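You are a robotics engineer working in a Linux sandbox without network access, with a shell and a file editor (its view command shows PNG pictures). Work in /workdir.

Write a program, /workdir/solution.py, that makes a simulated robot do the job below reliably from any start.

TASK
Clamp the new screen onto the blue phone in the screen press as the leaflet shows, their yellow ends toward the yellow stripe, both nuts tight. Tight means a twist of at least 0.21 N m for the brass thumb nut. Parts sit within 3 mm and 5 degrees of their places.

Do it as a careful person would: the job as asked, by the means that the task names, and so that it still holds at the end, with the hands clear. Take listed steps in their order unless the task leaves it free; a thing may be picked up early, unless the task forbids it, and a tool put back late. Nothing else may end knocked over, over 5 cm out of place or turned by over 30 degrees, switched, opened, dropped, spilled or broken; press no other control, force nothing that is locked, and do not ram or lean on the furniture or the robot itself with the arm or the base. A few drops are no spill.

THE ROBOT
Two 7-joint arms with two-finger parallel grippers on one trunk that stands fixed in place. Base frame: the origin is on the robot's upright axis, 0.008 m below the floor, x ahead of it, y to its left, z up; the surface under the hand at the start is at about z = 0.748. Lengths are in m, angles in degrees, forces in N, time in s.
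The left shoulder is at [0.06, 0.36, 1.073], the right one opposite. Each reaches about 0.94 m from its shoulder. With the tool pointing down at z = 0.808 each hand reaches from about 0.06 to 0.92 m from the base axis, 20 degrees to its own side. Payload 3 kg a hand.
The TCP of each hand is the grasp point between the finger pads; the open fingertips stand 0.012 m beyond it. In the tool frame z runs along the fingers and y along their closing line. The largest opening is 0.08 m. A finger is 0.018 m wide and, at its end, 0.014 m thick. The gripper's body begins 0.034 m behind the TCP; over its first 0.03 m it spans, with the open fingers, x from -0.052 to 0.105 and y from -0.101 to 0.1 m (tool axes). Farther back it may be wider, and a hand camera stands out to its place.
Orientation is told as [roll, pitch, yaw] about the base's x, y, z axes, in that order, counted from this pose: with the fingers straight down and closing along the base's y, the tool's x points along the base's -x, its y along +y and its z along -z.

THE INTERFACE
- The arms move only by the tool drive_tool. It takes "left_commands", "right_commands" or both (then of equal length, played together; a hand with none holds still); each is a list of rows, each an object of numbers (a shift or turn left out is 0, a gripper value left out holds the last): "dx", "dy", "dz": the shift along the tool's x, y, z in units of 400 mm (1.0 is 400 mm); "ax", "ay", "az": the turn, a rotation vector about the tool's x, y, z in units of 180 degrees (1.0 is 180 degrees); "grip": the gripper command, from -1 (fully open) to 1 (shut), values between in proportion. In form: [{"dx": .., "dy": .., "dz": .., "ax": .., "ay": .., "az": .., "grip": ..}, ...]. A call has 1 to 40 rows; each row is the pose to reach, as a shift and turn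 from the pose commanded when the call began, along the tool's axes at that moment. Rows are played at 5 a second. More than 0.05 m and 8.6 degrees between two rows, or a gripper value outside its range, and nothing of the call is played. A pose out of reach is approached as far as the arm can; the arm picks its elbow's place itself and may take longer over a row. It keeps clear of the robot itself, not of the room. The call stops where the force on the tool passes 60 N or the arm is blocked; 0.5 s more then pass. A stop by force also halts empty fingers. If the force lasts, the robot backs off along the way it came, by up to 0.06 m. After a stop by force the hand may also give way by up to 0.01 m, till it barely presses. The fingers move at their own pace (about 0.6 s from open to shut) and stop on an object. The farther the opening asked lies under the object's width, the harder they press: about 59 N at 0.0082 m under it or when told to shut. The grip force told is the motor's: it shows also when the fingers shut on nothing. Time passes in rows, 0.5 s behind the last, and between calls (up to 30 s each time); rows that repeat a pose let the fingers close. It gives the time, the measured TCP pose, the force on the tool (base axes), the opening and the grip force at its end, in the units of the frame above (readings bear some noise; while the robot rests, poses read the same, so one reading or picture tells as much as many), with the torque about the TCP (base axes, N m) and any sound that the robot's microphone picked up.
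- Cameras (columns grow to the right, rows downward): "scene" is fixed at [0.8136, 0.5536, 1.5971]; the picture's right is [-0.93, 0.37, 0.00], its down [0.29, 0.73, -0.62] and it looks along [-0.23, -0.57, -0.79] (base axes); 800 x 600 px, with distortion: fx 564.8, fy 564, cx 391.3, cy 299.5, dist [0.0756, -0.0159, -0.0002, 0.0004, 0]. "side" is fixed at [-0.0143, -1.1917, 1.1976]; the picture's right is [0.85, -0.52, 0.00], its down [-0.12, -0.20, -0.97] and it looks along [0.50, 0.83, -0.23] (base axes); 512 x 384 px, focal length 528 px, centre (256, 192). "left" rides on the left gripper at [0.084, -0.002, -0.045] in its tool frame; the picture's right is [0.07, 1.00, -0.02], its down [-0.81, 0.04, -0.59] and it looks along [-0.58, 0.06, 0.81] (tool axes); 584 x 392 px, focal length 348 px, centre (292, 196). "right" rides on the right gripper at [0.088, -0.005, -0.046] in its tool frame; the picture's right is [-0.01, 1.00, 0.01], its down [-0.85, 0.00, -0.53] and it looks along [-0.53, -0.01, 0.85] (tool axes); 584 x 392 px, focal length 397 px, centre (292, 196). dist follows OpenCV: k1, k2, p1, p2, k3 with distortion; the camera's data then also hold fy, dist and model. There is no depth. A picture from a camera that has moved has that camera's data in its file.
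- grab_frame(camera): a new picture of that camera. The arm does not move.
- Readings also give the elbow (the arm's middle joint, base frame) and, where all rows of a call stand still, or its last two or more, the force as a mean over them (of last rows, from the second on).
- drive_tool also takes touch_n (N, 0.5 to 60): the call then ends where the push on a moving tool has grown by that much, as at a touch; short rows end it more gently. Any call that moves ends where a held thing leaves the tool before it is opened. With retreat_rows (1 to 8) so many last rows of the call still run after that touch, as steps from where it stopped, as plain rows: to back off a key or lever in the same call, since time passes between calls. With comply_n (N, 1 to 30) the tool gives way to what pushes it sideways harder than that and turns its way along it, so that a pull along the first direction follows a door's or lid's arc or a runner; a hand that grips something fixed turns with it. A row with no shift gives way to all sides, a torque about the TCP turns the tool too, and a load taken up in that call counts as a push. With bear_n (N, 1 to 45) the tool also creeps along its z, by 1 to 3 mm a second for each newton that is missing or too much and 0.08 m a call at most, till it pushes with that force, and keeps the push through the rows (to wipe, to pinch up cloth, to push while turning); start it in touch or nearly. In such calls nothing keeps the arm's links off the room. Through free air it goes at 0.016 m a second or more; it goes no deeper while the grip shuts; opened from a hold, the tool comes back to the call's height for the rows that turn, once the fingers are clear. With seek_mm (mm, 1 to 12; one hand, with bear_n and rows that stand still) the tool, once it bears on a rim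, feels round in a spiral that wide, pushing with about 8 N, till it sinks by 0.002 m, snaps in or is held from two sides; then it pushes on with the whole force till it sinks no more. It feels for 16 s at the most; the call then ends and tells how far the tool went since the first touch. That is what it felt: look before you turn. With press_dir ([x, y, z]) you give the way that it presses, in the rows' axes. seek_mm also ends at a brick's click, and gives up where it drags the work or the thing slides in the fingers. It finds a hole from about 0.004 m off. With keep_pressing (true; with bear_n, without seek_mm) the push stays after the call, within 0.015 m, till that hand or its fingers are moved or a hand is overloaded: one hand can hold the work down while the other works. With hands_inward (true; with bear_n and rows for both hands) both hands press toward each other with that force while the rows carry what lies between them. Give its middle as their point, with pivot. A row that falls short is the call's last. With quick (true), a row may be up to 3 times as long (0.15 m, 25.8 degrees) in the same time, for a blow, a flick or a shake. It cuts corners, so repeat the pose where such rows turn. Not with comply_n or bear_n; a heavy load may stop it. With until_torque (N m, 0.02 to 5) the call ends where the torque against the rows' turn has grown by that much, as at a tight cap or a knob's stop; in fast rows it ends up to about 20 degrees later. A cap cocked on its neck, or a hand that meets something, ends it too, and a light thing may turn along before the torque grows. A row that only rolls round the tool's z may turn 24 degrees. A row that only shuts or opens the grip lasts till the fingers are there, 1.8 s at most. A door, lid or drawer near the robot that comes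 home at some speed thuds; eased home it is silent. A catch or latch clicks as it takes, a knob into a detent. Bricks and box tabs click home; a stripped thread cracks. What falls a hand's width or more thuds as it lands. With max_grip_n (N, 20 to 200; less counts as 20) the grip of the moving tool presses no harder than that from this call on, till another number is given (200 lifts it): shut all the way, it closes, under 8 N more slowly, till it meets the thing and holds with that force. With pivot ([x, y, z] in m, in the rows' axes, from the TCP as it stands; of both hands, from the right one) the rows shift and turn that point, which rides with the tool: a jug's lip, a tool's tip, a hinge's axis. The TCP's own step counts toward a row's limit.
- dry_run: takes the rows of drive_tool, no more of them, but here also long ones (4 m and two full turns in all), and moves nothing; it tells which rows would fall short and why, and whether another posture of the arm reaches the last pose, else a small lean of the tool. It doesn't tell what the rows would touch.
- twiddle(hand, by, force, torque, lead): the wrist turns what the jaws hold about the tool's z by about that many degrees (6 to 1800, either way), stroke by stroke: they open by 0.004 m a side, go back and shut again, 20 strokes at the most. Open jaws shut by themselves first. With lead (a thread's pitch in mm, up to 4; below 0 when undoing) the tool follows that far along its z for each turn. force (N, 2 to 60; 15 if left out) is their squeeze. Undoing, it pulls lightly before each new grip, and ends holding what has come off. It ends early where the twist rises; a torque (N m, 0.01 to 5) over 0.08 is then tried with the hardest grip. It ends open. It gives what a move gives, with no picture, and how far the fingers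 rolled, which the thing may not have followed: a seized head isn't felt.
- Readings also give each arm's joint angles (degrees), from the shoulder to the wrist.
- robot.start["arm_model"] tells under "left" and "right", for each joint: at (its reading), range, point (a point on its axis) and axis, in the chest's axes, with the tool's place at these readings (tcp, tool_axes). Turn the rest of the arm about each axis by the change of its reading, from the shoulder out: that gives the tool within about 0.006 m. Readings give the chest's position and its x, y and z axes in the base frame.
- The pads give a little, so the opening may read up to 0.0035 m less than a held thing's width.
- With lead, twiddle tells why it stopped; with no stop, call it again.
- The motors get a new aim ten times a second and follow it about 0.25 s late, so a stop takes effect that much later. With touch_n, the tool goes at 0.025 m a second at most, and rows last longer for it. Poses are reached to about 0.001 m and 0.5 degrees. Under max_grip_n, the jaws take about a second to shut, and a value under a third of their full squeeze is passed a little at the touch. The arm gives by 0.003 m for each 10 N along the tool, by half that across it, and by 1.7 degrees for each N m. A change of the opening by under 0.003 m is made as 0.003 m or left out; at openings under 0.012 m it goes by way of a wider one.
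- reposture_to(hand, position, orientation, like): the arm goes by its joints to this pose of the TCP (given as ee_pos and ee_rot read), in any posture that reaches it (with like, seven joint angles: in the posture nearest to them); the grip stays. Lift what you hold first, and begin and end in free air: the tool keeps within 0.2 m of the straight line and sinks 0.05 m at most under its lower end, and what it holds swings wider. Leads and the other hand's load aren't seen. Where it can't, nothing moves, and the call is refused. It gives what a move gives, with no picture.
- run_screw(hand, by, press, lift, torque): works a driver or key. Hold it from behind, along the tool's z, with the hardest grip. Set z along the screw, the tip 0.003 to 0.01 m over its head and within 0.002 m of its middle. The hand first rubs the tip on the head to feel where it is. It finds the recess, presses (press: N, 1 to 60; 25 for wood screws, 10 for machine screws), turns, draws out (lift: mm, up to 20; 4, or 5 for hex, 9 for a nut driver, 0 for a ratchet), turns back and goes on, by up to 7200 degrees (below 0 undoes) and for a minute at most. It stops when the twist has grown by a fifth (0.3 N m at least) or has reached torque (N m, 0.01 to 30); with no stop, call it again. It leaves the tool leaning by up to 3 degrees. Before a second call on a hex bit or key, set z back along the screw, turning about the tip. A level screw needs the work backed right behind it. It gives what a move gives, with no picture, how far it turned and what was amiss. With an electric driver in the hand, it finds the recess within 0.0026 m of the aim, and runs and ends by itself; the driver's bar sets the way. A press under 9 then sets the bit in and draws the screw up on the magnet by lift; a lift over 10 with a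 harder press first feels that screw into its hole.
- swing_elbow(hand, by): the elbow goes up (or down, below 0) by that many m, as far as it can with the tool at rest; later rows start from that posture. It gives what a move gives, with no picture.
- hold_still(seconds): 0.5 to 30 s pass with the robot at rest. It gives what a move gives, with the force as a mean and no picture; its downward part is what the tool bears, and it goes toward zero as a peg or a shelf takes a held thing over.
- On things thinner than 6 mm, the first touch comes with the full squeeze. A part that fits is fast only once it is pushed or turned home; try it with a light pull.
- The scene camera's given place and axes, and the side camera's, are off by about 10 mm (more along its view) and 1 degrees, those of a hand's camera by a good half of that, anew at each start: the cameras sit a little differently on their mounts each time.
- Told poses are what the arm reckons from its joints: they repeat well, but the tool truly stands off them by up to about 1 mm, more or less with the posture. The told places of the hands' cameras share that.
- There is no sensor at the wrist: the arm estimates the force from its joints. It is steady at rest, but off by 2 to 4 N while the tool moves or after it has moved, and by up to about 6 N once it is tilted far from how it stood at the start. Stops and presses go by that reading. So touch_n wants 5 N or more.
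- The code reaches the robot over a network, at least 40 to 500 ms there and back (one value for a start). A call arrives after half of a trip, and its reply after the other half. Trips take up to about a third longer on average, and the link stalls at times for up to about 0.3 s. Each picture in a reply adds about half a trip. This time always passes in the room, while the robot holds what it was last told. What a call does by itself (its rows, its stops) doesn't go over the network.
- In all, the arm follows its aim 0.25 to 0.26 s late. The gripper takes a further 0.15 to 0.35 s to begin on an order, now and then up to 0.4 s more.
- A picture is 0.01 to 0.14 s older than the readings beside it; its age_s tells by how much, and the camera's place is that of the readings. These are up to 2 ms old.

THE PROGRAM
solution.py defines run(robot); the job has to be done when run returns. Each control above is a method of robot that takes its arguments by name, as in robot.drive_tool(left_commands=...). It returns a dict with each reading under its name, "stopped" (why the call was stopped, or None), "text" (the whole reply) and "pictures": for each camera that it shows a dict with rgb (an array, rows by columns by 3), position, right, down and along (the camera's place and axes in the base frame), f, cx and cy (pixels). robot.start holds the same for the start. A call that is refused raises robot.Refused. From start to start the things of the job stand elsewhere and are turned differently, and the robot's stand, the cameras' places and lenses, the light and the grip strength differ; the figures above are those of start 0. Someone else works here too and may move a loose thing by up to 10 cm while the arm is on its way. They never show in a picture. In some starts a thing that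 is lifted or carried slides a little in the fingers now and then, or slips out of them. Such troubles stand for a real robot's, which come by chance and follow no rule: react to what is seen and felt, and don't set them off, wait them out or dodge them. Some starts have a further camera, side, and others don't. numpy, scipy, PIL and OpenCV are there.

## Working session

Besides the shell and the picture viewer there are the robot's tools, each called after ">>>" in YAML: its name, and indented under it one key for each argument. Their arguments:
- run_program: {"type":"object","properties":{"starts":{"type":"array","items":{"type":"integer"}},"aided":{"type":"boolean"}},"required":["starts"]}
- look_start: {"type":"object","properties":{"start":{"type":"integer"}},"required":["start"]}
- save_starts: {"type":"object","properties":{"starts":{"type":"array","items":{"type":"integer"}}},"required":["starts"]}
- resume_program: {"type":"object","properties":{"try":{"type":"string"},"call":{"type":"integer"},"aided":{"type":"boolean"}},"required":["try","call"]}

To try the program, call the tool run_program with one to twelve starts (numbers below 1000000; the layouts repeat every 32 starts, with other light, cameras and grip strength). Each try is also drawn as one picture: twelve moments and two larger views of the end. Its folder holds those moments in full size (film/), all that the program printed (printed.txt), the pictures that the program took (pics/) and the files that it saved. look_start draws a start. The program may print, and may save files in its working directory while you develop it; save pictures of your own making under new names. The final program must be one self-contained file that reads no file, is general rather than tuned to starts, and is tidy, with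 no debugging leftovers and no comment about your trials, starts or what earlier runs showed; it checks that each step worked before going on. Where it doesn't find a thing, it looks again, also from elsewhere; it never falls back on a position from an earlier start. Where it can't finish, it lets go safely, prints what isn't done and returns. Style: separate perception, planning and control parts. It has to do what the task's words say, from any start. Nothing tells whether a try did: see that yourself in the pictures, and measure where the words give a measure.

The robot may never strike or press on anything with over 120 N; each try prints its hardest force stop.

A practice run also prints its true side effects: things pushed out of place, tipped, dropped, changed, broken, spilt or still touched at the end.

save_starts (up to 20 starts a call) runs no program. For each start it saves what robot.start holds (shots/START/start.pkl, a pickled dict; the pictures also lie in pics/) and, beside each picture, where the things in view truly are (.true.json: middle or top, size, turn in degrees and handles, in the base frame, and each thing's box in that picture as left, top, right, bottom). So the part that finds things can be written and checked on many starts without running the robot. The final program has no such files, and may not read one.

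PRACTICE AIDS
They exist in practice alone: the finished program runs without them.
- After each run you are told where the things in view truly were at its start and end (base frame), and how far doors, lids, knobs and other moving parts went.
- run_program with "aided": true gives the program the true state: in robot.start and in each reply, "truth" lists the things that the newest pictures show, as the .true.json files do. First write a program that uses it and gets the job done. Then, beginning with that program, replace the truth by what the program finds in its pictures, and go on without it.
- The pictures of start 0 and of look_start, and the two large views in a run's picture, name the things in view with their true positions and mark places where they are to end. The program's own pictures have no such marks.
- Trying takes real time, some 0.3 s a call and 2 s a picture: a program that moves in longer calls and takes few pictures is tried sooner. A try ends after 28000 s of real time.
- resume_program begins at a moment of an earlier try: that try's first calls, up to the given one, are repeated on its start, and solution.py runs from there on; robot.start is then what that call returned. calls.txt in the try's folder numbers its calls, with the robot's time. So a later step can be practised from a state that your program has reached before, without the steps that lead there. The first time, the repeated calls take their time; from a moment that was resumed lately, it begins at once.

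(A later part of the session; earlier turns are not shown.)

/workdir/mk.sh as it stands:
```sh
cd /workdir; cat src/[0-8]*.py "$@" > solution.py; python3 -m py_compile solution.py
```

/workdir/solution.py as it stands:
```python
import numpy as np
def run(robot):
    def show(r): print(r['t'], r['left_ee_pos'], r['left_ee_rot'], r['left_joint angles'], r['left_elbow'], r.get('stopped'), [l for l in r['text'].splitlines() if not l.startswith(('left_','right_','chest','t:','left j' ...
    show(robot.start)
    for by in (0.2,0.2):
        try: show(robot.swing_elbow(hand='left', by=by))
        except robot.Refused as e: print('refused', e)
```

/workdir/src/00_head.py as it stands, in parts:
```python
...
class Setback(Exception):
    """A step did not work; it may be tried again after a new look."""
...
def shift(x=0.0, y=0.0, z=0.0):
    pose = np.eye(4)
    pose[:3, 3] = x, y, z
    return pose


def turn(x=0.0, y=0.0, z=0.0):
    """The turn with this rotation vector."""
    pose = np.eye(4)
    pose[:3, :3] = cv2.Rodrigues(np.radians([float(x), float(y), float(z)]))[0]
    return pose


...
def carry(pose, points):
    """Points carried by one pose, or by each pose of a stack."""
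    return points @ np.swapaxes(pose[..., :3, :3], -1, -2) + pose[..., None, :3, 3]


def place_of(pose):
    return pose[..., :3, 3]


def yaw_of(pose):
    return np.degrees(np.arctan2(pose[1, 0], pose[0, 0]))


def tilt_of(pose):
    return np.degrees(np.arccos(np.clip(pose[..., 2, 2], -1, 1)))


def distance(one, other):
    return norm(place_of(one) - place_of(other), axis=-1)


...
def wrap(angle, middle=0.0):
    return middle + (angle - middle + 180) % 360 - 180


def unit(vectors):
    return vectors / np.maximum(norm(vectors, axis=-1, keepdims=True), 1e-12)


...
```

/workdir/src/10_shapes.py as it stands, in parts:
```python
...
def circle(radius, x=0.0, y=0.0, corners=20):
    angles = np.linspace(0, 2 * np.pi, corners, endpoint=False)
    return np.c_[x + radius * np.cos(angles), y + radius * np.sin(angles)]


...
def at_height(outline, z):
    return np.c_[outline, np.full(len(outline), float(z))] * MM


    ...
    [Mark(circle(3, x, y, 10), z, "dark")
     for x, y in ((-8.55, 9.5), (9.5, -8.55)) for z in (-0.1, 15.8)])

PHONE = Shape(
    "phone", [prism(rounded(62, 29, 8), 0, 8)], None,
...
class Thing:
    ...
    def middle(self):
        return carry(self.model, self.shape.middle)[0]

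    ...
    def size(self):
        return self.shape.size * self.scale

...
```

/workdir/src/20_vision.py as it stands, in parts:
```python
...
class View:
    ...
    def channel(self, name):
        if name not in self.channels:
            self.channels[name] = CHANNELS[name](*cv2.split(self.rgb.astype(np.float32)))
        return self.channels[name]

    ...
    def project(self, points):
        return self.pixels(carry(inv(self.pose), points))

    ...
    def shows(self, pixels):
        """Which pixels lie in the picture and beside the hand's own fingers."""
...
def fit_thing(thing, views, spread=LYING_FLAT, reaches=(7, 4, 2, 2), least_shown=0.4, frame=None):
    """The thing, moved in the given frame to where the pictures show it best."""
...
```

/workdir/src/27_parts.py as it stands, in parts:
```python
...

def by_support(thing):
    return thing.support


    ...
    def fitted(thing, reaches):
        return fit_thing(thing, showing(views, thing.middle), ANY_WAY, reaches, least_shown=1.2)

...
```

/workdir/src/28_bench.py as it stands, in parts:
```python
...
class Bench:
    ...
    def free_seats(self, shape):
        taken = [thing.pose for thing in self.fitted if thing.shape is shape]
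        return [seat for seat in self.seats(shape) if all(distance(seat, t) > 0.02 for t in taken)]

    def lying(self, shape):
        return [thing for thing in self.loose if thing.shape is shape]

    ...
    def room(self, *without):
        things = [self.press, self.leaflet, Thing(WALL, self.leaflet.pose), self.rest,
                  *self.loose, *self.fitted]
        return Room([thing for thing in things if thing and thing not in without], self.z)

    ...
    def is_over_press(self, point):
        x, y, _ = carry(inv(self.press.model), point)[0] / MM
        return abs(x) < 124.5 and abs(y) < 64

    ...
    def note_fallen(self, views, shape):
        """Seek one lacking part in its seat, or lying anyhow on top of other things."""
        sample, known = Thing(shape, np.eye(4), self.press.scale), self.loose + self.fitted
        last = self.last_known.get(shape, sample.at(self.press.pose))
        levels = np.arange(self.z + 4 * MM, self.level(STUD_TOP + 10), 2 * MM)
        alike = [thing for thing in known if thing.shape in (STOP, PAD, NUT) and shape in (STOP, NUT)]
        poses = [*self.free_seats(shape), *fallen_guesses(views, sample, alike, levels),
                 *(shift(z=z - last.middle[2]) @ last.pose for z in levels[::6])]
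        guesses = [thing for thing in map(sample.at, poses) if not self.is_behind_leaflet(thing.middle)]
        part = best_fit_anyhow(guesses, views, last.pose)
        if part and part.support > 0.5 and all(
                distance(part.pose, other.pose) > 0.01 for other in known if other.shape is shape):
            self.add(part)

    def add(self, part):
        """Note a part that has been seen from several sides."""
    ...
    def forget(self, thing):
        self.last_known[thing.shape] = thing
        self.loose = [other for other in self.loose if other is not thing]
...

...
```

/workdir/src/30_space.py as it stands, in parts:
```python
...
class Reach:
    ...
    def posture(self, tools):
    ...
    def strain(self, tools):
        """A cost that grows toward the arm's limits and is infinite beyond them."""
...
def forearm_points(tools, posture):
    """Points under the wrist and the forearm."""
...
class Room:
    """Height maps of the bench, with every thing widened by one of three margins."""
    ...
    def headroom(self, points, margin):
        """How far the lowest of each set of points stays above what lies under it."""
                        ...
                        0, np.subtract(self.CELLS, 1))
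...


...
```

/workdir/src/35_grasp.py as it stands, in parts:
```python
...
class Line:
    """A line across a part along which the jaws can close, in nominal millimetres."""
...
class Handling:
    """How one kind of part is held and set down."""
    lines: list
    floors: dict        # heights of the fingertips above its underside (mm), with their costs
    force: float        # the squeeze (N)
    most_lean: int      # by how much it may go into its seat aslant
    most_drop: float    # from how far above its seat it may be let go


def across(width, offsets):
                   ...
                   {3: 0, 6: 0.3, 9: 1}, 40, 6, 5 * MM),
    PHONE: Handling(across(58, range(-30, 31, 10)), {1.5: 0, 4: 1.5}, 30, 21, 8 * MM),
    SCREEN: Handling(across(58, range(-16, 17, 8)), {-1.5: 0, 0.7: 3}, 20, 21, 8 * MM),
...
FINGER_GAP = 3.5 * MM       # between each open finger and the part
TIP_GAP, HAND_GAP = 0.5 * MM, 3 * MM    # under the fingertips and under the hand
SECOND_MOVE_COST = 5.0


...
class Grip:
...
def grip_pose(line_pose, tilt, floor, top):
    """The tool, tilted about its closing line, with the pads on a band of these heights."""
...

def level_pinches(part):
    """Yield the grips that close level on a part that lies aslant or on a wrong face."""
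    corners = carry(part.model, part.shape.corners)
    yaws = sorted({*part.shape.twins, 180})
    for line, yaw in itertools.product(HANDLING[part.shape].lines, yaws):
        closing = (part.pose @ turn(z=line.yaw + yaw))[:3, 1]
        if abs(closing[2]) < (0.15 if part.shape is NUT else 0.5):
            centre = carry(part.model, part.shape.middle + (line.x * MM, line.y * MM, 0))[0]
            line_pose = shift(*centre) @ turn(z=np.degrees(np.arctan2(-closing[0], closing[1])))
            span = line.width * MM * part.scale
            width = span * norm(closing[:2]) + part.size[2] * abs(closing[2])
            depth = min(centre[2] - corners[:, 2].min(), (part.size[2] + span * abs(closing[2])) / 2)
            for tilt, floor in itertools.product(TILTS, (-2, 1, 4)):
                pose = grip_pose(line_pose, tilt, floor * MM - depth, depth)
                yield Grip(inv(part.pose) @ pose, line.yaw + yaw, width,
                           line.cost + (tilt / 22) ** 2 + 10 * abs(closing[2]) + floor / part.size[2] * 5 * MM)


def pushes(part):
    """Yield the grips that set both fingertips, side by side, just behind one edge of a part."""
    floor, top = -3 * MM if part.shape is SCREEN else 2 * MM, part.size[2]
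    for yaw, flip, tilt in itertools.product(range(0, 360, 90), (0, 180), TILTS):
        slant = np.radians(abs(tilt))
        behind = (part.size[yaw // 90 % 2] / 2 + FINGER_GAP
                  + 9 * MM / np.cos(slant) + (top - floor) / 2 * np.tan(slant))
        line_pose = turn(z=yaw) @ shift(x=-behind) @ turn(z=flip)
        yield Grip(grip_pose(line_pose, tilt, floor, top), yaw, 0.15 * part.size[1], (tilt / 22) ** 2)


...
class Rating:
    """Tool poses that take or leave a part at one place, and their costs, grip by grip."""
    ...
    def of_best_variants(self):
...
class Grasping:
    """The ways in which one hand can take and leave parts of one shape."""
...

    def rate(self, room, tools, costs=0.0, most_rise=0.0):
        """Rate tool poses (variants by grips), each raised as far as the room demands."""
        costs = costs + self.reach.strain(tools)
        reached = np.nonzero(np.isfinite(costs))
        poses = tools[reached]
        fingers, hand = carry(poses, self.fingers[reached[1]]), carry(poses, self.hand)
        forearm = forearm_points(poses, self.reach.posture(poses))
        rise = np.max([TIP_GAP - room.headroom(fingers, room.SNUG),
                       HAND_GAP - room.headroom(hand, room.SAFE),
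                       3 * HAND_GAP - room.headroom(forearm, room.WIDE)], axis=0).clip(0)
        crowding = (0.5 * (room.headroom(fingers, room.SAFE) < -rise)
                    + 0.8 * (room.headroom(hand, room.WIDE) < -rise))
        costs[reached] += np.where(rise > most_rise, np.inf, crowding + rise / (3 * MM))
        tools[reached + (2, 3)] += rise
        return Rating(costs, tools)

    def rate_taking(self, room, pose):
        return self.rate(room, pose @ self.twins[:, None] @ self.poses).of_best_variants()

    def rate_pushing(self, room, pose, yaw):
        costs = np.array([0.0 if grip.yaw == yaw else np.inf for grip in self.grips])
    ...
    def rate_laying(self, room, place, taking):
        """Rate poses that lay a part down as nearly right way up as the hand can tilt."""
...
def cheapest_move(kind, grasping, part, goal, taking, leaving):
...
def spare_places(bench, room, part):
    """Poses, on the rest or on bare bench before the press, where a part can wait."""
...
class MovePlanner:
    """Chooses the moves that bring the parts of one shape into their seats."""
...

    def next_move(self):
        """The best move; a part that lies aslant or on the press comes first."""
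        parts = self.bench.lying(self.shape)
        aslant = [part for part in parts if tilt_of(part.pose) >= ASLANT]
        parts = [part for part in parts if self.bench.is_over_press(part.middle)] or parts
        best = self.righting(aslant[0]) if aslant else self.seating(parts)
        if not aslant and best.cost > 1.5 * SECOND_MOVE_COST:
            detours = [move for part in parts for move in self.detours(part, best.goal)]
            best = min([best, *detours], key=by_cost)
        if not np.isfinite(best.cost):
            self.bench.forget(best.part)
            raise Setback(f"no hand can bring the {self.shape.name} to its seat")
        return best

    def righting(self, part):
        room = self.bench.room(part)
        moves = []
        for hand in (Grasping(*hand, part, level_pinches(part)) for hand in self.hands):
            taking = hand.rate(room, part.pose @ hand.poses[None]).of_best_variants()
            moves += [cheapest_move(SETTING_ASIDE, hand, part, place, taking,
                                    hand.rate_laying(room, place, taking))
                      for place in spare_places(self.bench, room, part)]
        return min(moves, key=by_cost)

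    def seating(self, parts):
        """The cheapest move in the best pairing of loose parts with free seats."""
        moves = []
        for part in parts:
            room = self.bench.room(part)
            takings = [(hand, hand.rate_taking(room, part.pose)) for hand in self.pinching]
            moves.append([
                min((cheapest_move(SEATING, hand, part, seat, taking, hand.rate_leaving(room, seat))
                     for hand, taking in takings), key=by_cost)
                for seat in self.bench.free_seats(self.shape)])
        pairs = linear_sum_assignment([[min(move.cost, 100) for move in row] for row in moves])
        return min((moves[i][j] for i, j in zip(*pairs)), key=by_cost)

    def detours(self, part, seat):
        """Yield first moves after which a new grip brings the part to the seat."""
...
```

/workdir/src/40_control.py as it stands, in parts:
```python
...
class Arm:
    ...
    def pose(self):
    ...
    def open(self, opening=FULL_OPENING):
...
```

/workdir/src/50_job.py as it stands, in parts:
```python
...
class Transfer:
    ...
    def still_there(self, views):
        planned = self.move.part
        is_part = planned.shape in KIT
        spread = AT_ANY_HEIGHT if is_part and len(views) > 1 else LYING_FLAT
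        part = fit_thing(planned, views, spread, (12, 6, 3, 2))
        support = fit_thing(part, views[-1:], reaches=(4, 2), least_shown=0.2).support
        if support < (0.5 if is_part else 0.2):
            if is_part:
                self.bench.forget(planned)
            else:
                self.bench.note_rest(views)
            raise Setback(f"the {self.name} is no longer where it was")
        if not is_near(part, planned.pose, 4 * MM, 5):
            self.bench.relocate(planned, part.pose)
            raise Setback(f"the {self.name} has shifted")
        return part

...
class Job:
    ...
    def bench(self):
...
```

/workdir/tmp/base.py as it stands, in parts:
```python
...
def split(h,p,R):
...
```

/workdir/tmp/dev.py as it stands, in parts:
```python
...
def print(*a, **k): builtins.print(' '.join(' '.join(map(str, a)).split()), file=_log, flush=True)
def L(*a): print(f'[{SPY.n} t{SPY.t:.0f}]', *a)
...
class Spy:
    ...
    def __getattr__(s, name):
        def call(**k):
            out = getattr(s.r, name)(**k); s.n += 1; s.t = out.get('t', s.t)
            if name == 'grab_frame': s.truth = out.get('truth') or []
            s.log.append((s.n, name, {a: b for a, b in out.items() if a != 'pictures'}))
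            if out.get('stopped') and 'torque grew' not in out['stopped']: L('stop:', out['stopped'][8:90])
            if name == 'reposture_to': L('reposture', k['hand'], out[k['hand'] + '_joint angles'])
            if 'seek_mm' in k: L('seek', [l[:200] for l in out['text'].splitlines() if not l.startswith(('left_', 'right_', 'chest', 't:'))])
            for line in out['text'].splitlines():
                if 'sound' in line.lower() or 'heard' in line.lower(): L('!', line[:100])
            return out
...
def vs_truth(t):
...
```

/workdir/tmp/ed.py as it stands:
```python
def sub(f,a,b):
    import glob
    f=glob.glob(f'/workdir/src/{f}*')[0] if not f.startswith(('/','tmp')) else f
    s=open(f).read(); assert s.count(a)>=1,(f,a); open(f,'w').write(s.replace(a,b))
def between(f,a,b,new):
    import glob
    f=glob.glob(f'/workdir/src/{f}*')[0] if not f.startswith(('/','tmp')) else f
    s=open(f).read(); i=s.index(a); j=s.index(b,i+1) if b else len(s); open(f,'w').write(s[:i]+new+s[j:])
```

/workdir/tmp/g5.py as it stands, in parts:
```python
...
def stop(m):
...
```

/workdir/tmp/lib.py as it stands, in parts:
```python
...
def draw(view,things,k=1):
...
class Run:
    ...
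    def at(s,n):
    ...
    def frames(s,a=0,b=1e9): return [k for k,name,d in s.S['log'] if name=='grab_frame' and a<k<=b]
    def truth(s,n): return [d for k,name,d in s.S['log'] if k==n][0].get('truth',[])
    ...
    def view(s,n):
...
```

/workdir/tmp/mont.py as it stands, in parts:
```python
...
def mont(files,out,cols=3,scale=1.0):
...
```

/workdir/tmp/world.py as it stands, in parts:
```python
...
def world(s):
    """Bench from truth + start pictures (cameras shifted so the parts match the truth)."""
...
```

View /workdir/tmp/v.png

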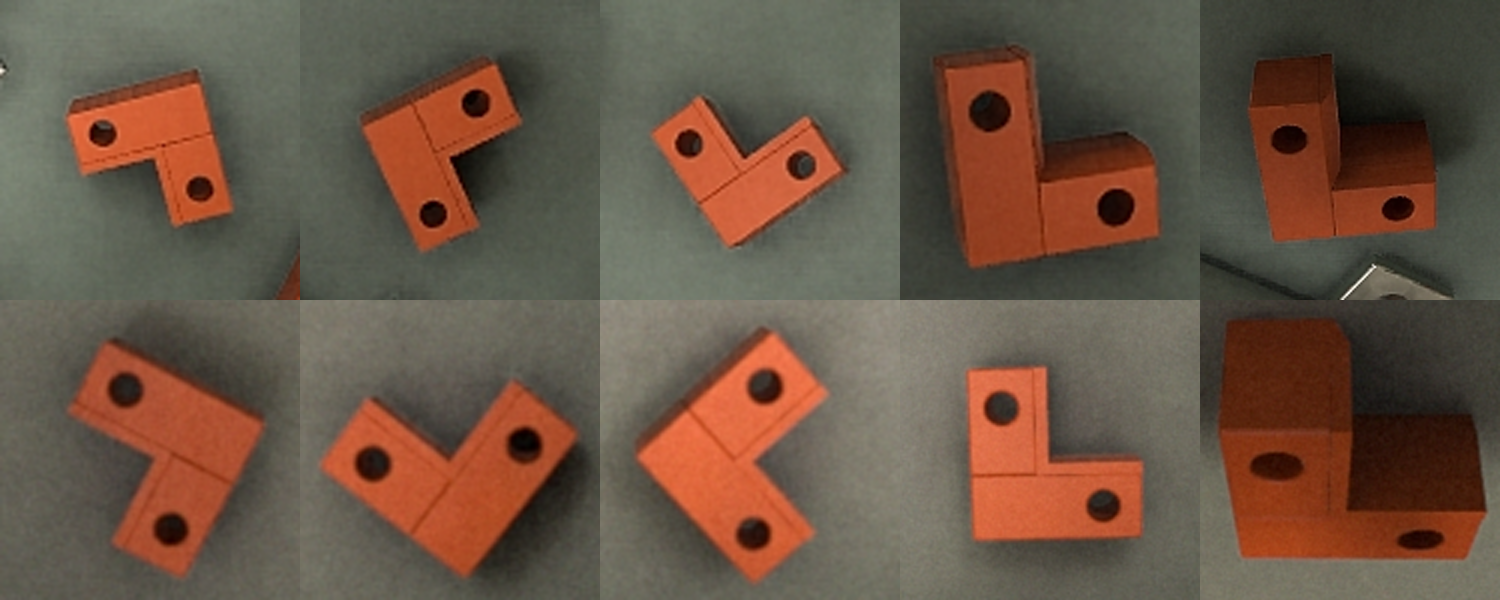

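```bash
cd /workdir/tmp; cat > u2.py <<'E'
from lib import *
FLIP=shift(z=15.8*MM)@turn(*np.array([1,1,0])*180/2**.5)
def flipped(t): return t.at(t.pose@shift(z=15.8*MM*t.scale)@turn(*np.array([1,1,0])*180/2**.5))
def seam(t,v):
    out=[]
    z=15.8 if t.pose[2,2]>0 else 0
    for order in ([0,1,2],[1,0,2]):
        P=np.array([[(x,y,z) for y in np.linspace(5,14,12)] for x in np.linspace(2.7,4.3,7)])[...,order]*MM
        u=v.project(carry(t.model,P)).astype(np.float32)
        out.append(cv2.remap(v.channel('line'),u[...,0],u[...,1],cv2.INTER_LINEAR).mean(axis=1).max())
    return out
rows=[]
for d in sorted(glob.glob('../runs/01[5-7]*')):
    R=Run(d.split('/')[-1]); B=R.B; sc=B.press.scale; res=[]
    for n in R.frames(28,200)[::2]:
        v=None
        for t in R.truth(n):
            if t['name']=='corner stop' and (t.get('tilt',0)<3 or t['tilt']>177):
                v=v or R.view(n); c=np.array(t['centre']); r=norm(place_of(v.pose)-c)
                if r<.24 and v.shows(v.project(c+at_height(circle(25),0))).all():
                    up=max((fit_thing(Thing(STOP,shift(*c[:2],c[2]-.0095)@turn(z=t['yaw']+k*90),sc),[v],AT_ANY_HEIGHT) for k in range(4)),key=by_support)
                    dn=fit_thing(flipped(up),[v],AT_ANY_HEIGHT)
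                    a,b=seam(up,v); res.append((t.get('tilt',0)>90,up.support-dn.support,a-b,a,b))
    res=np.array(res,float)
    for k in (0,1):
        s=res[res[:,0]==k]
        if len(s): print(d[-11:],'down' if k else 'up',len(s),'dsup',np.percentile(s[:,1],[0,20,50,100]).round(2),'seam',np.percentile(s[:,2],[0,20,50,80,100]).round(1))
E
python3 u2.py
```

```text
/015_start2 up 19 dsup [-0.07 -0.02  0.02  0.17] seam [ 9.  22.6 28.  34.8 40.8]
016_start11 up 22 dsup [-0.1   0.02  0.08  0.21] seam [ 1.2  7.3 10.6 19.3 27.1]
016_start12 up 21 dsup [-0.04 -0.01  0.04  0.19] seam [ 9.5 15.4 20.8 29.6 38. ]
016_start19 up 17 dsup [-0.1  -0.    0.08  0.14] seam [ 5.8 12.7 17.3 22.3 30. ]
016_start22 up 19 dsup [-0.06  0.05  0.1   0.15] seam [ 8.7 20.6 30.1 38.6 48. ]
016_start23 up 5 dsup [0.05 0.07 0.1  0.11] seam [ 0.7  6.1 10.2 13.1 24.6]
016_start24 up 21 dsup [-0.03 -0.01  0.01  0.18] seam [ 6.2 19.1 30.7 43.4 55.1]
/016_start7 up 17 dsup [-0.02  0.05  0.07  0.15] seam [ 2.1 11.8 18.5 29.5 42.8]
/016_start9 up 14 dsup [-0.06 -0.03  0.07  0.15] seam [ 8.1 25.4 31.7 38.3 59.2]
/017_start1 up 11 dsup [-0.    0.06  0.07  0.15] seam [10.3 15.2 21.5 33.1 51.2]
/017_start1 down 6 dsup [-0.14 -0.11 -0.07  0.02] seam [-43.9 -29.5 -24.4 -23.7 -19.8]
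017_start13 up 11 dsup [-0.04  0.06  0.09  0.18] seam [-0.5  4.2 24.6 42.2 56.7]
017_start16 up 17 dsup [-0.03  0.02  0.09  0.15] seam [16.7 20.8 29.2 36.8 41.5]
017_start16 down 2 dsup [-0.05 -0.04 -0.01  0.03] seam [-43.  -37.  -28.1 -19.1 -13.1]
017_start19 up 14 dsup [-0.08  0.02  0.09  0.15] seam [ 0.1  8.8 16.9 18.9 38.3]
017_start19 down 6 dsup [-0.13 -0.08 -0.04  0.1 ] seam [-23.8 -23.4 -13.8  -0.6   0. ]
017_start20 up 16 dsup [-0.01  0.05  0.07  0.11] seam [ 4.3 17.7 23.8 38.6 52. ]
/017_start4 up 5 dsup [-0.01 -0.    0.    0.07] seam [18.4 20.  21.  23.  23.8]
/017_start4 down 1 dsup [0.01 0.01 0.01 0.01] seam [-23.2 -23.2 -23.2 -23.2 -23.2]
```

```bash
cd /workdir && PYTHONPATH=tmp python3 - <<'E'
from ed import *
sub('10','''     for x, y in ((-8.55, 9.5), (9.5, -8.55)) for z in (-0.1, 15.8)])
''','''     for x, y in ((-8.55, 9.5), (9.5, -8.55)) for z in (-0.1, 15.8)])
STOP_JOINT = np.linspace((3.5, 5), (3.5, 14), 12)   # a fine line across one arm, on both faces
''')
sub('27','''def by_support(thing):''','''def joint_contrast(view, stop):
    """How dark a line a view shows where this stop would have its joint."""
    eye = unit(place_of(inv(stop.model) @ view.pose) - STOP.middle)
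    face = STOP.size[2] / MM * (eye[2] > 0)
    lines = np.array([at_height(STOP_JOINT + (aside, 0), face) for aside in np.linspace(-0.8, 0.8, 7)])
    pixels = view.project(carry(stop.model, lines)).astype(np.float32)
    darkness = cv2.remap(view.channel("line"), pixels[..., 0], pixels[..., 1], cv2.INTER_LINEAR)
    return darkness.mean(axis=1).max() * abs(eye[2])


def on_true_face(thing, views):
    """A stop looks much the same when it is turned over: its joint tells which way it lies."""
    if thing.shape is not STOP:
        return thing
    over = thing.at(thing.pose @ shift(z=thing.size[2]) @ turn(x=180) @ turn(z=-90))
    evidence = sum(joint_contrast(view, over) - joint_contrast(view, thing) for view in views)
    return replace(over, support=thing.support) if evidence > 4 else thing


def by_support(thing):''')
sub('28','''            self.add(part)

    def add''','''            self.add(on_true_face(part, views))

    def add''')
sub('50','''        part = fit_thing(planned, views, spread, (12, 6, 3, 2))''','''        part = on_true_face(fit_thing(planned, views, spread, (12, 6, 3, 2)), views)''')
E
cd tmp; cat > n1.py <<'E'
from lib import *
print((turn(x=180)@turn(z=-90)).round(2)[:3,:3])
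ims=[]
for r,sh in (('017_start1',PAD),('017_start20',PAD),('017_start13',SCREEN),('017_start19',SCREEN)):
    R=Run(r); ns=sorted(R.S['snaps']); n=ns[-1]; B=R.at(n); p=B.last_known[sh]
    print(r,n,(inv(B.press.pose)@p.pose)[:3,3]/MM,tilt_of(p.pose),(inv(B.press.pose)@p.pose)[:3,:2].T, p.middle)
    for f in R.frames(ns[-2],n)[:2]: ims.append(draw(R.view(f),[p]))
mont(ims,'v.png',4,.75)
E
python3 n1.py
```

```text
[[ 0.  1.  0.]
 [ 1. -0. -0.]
 [-0.  0. -1.]]
017_start1 321 [-27.314  59.572   6.564] 29.808405402916293 [[ 0.874  0.432 -0.225]
 [-0.486  0.753 -0.443]] [ 0.703 -0.066  0.762]
017_start20 343 [-113.706   47.954    1.297] 17.329034376887716 [[ 0.89   0.373  0.262]
 [-0.347  0.927 -0.142]] [ 0.795 -0.084  0.769]
017_start13 310 [-184.833   55.998   -0.182] 0.0 [[-0.552  0.834  0.   ]
 [-0.834 -0.552  0.   ]] [ 0.776 -0.18   0.755]
017_start19 480 [-0.     0.     8.481] 0.0 [[ 1.  0.  0.]
 [-0.  1.  0.]] [0.813 0.048 0.769]
```

View /workdir/tmp/v.png

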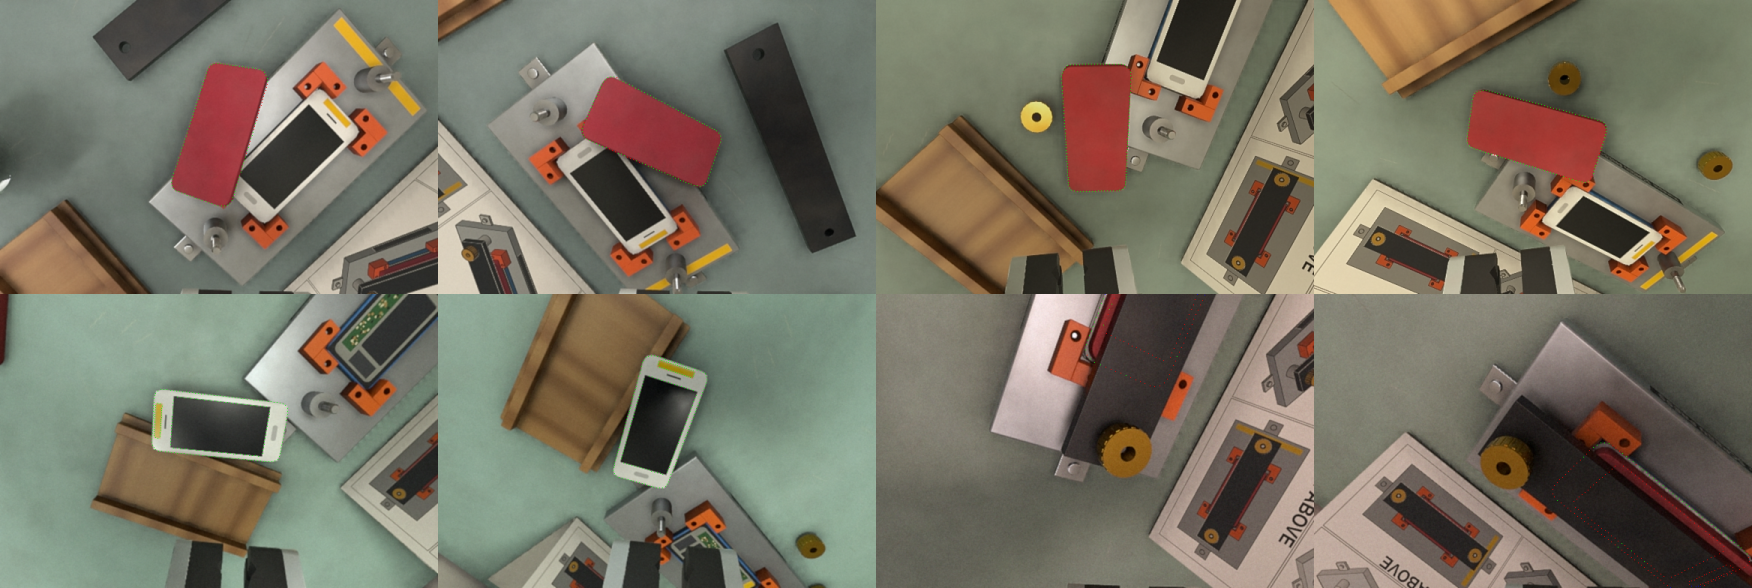

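```bash
cd /workdir/tmp; cat > n2.py <<'E'
from lib import *
for r,sh in (('017_start1',PAD),('017_start20',PAD),('017_start13',SCREEN)):
    R=Run(r); ns=sorted(R.S['snaps']); n=ns[-1]; B=R.at(n); p=B.last_known[sh]; B.loose.append(p); room=B.room(p)
    pl=spare_places(B,room,p); print(r,'places',len(pl))
    for h in R.hands:
        hand=Grasping(*h,p,level_pinches(p)); tools=p.pose@hand.poses
        st=hand.reach.strain(tools); f=room.headroom(carry(tools,hand.fingers),room.SNUG); hh=room.headroom(carry(tools,hand.hand),room.SAFE); fa=room.headroom(forearm_points(tools,hand.reach.posture(tools)),room.WIDE)
        ok=np.isfinite(st)
        print(' ',h[0].side,len(tools),'reach',ok.sum(),'fingers',(f>0).sum(),(f.max()/MM).round(1),'hand',(hh>3*MM).sum(),'forearm',(fa>9*MM).sum(),'best fingers among otherwise ok',(f[ok&(hh>3*MM)&(fa>9*MM)].max(initial=-1)/MM).round(1),(hh[ok&(f>0)].max(initial=-1)/MM).round(1))
E
python3 n2.py
```

```text
017_start1 places 16
  left 517 reach 290 fingers 0 -6.0 hand 387 forearm 517 best fingers among otherwise ok -6.0 -1000.0
  right 510 reach 454 fingers 0 -6.0 hand 356 forearm 510 best fingers among otherwise ok -6.0 -1000.0
017_start20 places 16
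  left 712 reach 74 fingers 12 1.5 hand 450 forearm 712 best fingers among otherwise ok -4.0 -1000.0
  right 712 reach 412 fingers 12 1.5 hand 465 forearm 712 best fingers among otherwise ok -3.7 -1000.0
017_start13 places 36
  left 570 reach 0 fingers 190 2.8 hand 381 forearm 570 best fingers among otherwise ok -1000.0 -1000.0
  right 570 reach 196 fingers 190 2.8 hand 374 forearm 570 best fingers among otherwise ok 2.8 47.7
```

```bash
cd /workdir && PYTHONPATH=tmp python3 - <<'E'
from ed import *
sub('35','''    most_drop: float    # from how far above its seat it may be let go
''','''    most_drop: float    # from how far above its seat it may be let go
    spare_lines: list = field(default_factory=list)     # only to get it out of a bad spot
''')
between('35','''    PHONE: Handling(''','''TILTS =''','''    PHONE: Handling(across(58, range(-30, 31, 10)), {1.5: 0, 4: 1.5}, 30, 21, 8 * MM,
                    across(58, (-49, -40, 40, 49))),
    SCREEN: Handling(across(58, range(-16, 17, 8)), {-1.5: 0, 0.7: 3}, 20, 21, 8 * MM,
                     across(58, (-49, -38, -27, 27, 38, 49))),
    PAD: Handling(across(56, range(-30, 31, 10)), {2: 0}, 20, 21, 6 * MM,
                  across(56, (-49, -40, 40, 49))),
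    BAR: Handling(across(48, range(-60, 61, 15)), {2: 0}, 50, 9, 14 * MM, across(48, (-75, 75))),
    NUT: Handling([Line(0, 0, 0, 27.5)], {3: 0}, 35, 0, 0.0),
}
''')
sub('35','''TIP_GAP, HAND_GAP = 0.5 * MM, 3 * MM    # under the fingertips and under the hand
''','''TIP_GAP, HAND_GAP = 0.5 * MM, 3 * MM    # under the fingertips and under the hand
TIP_GIVE = 2.5 * MM         # by how much a touch may cut the way down to a grip short
''')
between('35','def level_pinches','def pushes','''def rescue_pinches(part):
    """Yield the grips for a part that lies aslant, on a wrong face or hemmed in."""
    handling, thickness = HANDLING[part.shape], part.size[2]
    lowest = carry(part.model, part.shape.corners)[:, 2].min()
    for line, yaw in itertools.product(handling.lines + handling.spare_lines, {*part.shape.twins, 180}):
        x, y, z = (part.pose @ turn(z=line.yaw + yaw))[:3, 1]
        slope, span = np.degrees(np.arctan2(z, np.hypot(x, y))), line.width * MM * part.scale
        centre = carry(part.model, part.shape.middle + (line.x * MM, line.y * MM, 0))[0]
        for lean in {round(np.clip(slope, -most, most)) for most in (0, 15, 30)}:
            skew = np.radians(abs(slope - lean))
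            if skew > np.radians(9 if part.shape is NUT else 30):
                continue
            line_pose = shift(*centre) @ turn(z=np.degrees(np.arctan2(-x, y))) @ turn(x=lean)
            width = span * np.cos(skew) + thickness * abs(z)
            depth = min(centre[2] - lowest, (thickness + span * np.sin(skew)) / 2)
            for tilt, bite in itertools.product(TILTS, (1.3, 0.85, 0.6)):
                pose = grip_pose(line_pose, tilt, (1 - bite) * thickness - depth, depth)
                yield Grip(inv(part.pose) @ pose, line.yaw + yaw, width,
                           line.cost + (tilt / 22) ** 2 + (lean / 22) ** 2 + 10 * skew + 1 / bite ** 2)


''')
between('35','''    def rate(self''','''    def rate_taking''','''    def rate(self, room, tools, costs=0.0, most_rise=0.0):
        """Rate tool poses (variants by grips), each raised as far as the room demands."""
        costs = costs + self.reach.strain(tools)
        reached = np.nonzero(np.isfinite(costs))
        poses = tools[reached]
        fingers, hand = carry(poses, self.fingers[reached[1]]), carry(poses, self.hand)
        forearm = forearm_points(poses, self.reach.posture(poses))
        tips_short = TIP_GAP - room.headroom(fingers, room.SNUG)
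        arm_short = np.maximum(HAND_GAP - room.headroom(hand, room.SAFE),
                               3 * HAND_GAP - room.headroom(forearm, room.WIDE))
        rise = np.maximum(tips_short, arm_short).clip(0, most_rise)
        crowding = (0.5 * (room.headroom(fingers, room.SAFE) < -rise)
                    + 0.8 * (room.headroom(hand, room.WIDE) < -rise)
                    + 4 * (tips_short - rise).clip(0) / MM)
        blocked = (arm_short > rise) | (tips_short > max(most_rise, TIP_GIVE))
        costs[reached] += np.where(blocked, np.inf, crowding + rise / (3 * MM))
        tools[reached + (2, 3)] += rise
        return Rating(costs, tools)

''')
between('35','''    def next_move''','''    def seating''','''    def next_move(self):
        """The best move; a part that lies aslant or on the press comes first."""
        parts = self.bench.lying(self.shape)
        aslant = [part for part in parts if tilt_of(part.pose) >= ASLANT]
        parts = aslant or [part for part in parts if self.bench.is_over_press(part.middle)] or parts
        moves = [] if aslant else [self.seating(parts)]
        if moves and moves[0].cost > 1.5 * SECOND_MOVE_COST:
            moves += [move for part in parts for move in self.detours(part, moves[0].goal)]
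        for moves in (moves, self.rescues(parts)):
            feasible = [move for move in moves if np.isfinite(move.cost)]
            if feasible:
                return min(feasible, key=by_cost)
        self.bench.forget(parts[0])
        raise Setback(f"no hand can bring the {self.shape.name} to its seat")

    def rescues(self, parts):
        """Yield moves that lay a part down in the open, as nearly right way up as may be."""
        for part, hand in itertools.product(parts, self.hands):
            room, hand = self.bench.room(part), Grasping(*hand, part, rescue_pinches(part))
            taking = hand.rate(room, part.pose @ hand.poses[None]).of_best_variants()
            for place in spare_places(self.bench, room, part):
                yield cheapest_move(SETTING_ASIDE, hand, part, place, taking,
                                    hand.rate_laying(room, place, taking))

''')
E
cat > tmp/drops.py <<'E'
from world import *
from scipy.optimize import linprog
def settle(B,part,xy,yaw,face):
    Room.SNUG,old=0.5*MM,Room.SNUG; room=B.room(part); H=room.maps[room.SNUG]; Room.SNUG=old
    R=turn(z=yaw)@face; m=part.shape.middle*part.scale
    P=np.vstack([np.array([a+(b-a)*s for a in so for b in so for s in np.linspace(0,1,9 if len(so)>12 else 25)]) for so in part.shape.solids])*part.scale-m
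    P=np.unique((P/.001).round(),axis=0)*.001; z=0
    for it in range(14):
        W=carry(shift(*xy,z)@R,P); c=((W[:,:2]-room.CORNER)/MM+.5).astype(int); gap=W[:,2]-H[c[:,0],c[:,1]]; d=W[:,:2]-xy
        k=np.argsort(gap)[:3000]
        s=linprog([1,0,0],A_ub=-np.c_[np.ones(len(d)),d[:,1],-d[:,0]][k],b_ub=gap[k],bounds=[(None,None),(-.06,.06),(-.06,.06)]).x
        if s[0]+gap.min()>-1e-4 or it==13: z-=gap.min(); break
        z+=s[0]; R=turn(*np.degrees(s[1:]))@R
    return part.at(shift(*xy,z)@R@shift(*-m))
def trial(s):
    B,hands=world(s); rng=np.random.default_rng(s); out=[]
    for sh in KIT:
        while B.free_seats(sh) and B.lying(sh):
            part=B.lying(sh)[0]; seat=min(B.free_seats(sh),key=lambda p:distance(p,part.pose))
            for k in range(1 if KIT[sh]>1 else 2):
                u=rng.random()**.6; xy=part.middle[:2]*(1-u)+seat[:2,3]*u+rng.normal(0,.008,2); yaw=yaw_of(part.pose)+wrap(yaw_of(seat)-yaw_of(part.pose))*u+rng.normal(0,8)
                face=turn(x=rng.choice([0,180,-90])) if KIT[sh]>1 else np.eye(4)
                p=settle(B,part,xy,yaw,face); C=copy.copy(B); C.fitted=list(B.fitted); C.last_known={}; C.loose=[t for t in B.loose if t is not part]; n=len(C.loose); C.add(p.at(shift(z=rng.normal(0,.0005))@p.pose))
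                if len(C.loose)==n: continue
                p=C.loose[-1]; C.lying=lambda shape,C=C,p=p: [p] if shape is p.shape and p in C.loose else [t for t in C.loose if t.shape is shape]
                t0=time.time()
                try: m=MovePlanner(C,hands,sh).next_move(); r=f'{m.kind[:4]}{m.cost:.0f}'
                except Setback: r='NONE'; pickle.dump((s,sh.name,p.pose,[(t.shape.name,t.pose) for t in B.fitted],[(t.shape.name,t.pose) for t in B.loose if t is not part]),open(f'/workdir/tmp/none_{s}_{sh.name[-3:]}{k}.pkl','wb'))
                print(s,sh.name.split()[-1],f'tilt{tilt_of(p.pose):.0f}',r,(carry(inv(B.press.pose),p.middle)[0]/MM).round(),f'{time.time()-t0:.0f}s',flush=True)
            B.loose.remove(part); B.fitted.append(part.at(seat))
if __name__=='__main__': trial(int(sys.argv[1]))
E
export OMP_NUM_THREADS=1; seq 0 31 | timeout 570 xargs -P2 -I{} python3 tmp/drops.py {} > tmp/d.txt 2>&1; wc -l tmp/d.txt; grep 'NONE\|Error' tmp/d.txt
```

```text
288 tmp/d.txt
1 nut tilt90 NONE [128.  -3.  11.] 0s
9 nut tilt90 NONE [153. -27.  -2.] 0s
17 nut tilt130 NONE [ 81. -46.  14.] 1s
```

```bash
cd /workdir; awk '{print $1}' tmp/d.txt | sort -un | tail -1; awk '{c=$0; match($0,/(seat|set |push|slid)[0-9]+/); k=substr($0,RSTART,RLENGTH); n=substr(k,5)+0; if (n>20 && $2!="stop" && $2!="nut") print}' tmp/d.txt | head -20; echo;  grep -c 'tilt0 ' tmp/d.txt; awk '($2=="stop"||$2=="nut") && $3!="tilt0" {print $2,$3,$5}' tmp/d.txt | sort | awk '{k=$1" "$2; a[k]=a[k]" "$3} END{for(k in a) print k,a[k]}' | sort | cut -c1-150; awk '{print $NF}' tmp/d.txt | sort -n | tail -3
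```

```text
21
1 phone tilt58 set 21 [-107.   14.   26.] 3s

87
nut tilt106  18
nut tilt130  [
nut tilt135  26 28
nut tilt147  43
nut tilt180  36 38 38 39 39 39 39 40
nut tilt45  3
nut tilt46  2
nut tilt53  3
nut tilt59  3
nut tilt90  10 11 12 12 13 7 7 9 9 [128. [153.
nut tilt97  11
stop tilt11  1
stop tilt117  26
stop tilt118  26
stop tilt124  23
stop tilt126  21 28
stop tilt128  24
stop tilt129  24
stop tilt131  28
stop tilt133  28
stop tilt134  25
stop tilt136  26 29
stop tilt142  32
stop tilt150  33 35
stop tilt155  37
stop tilt156  38
stop tilt158  33
stop tilt159  36
stop tilt160  38
stop tilt163  38
stop tilt180  37 38 39 39 39 39 39 40 40 40 40 41 41 41 45 47 52
stop tilt24  2
stop tilt35  4
stop tilt36  3
stop tilt38  18
stop tilt45  5
stop tilt46  12 4
stop tilt52  5
stop tilt69  6
stop tilt90  10 10 10 10 11 11 12 13 13 16 16 16 17 18 34 8 8 8 9
stop tilt91  14
16s
16s
18s
```

```bash
cd /workdir; sed -i "s/if name == 'reposture_to': L('reposture', k\['hand'\], out\[k\['hand'\] + '_joint angles'\])/if name == 'reposture_to' and abs(np.array(out[k['hand'] + '_joint angles'])[[0,2,4]]).max() > 25: L('reposture', k['hand'], out[k['hand'] + '_joint angles'])/" tmp/dev.py
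cat >> tmp/dev.py <<'E'
_otf = on_true_face
def on_true_face(t, views):
    r = _otf(t, views)
    if r is not t: L('  FLIPPED to', f'{tilt_of(r.pose):.0f}', vs_truth(r))
    return r
E
sh mk.sh tmp/dev.py tmp/inject.py
```

```text
(no output)
```

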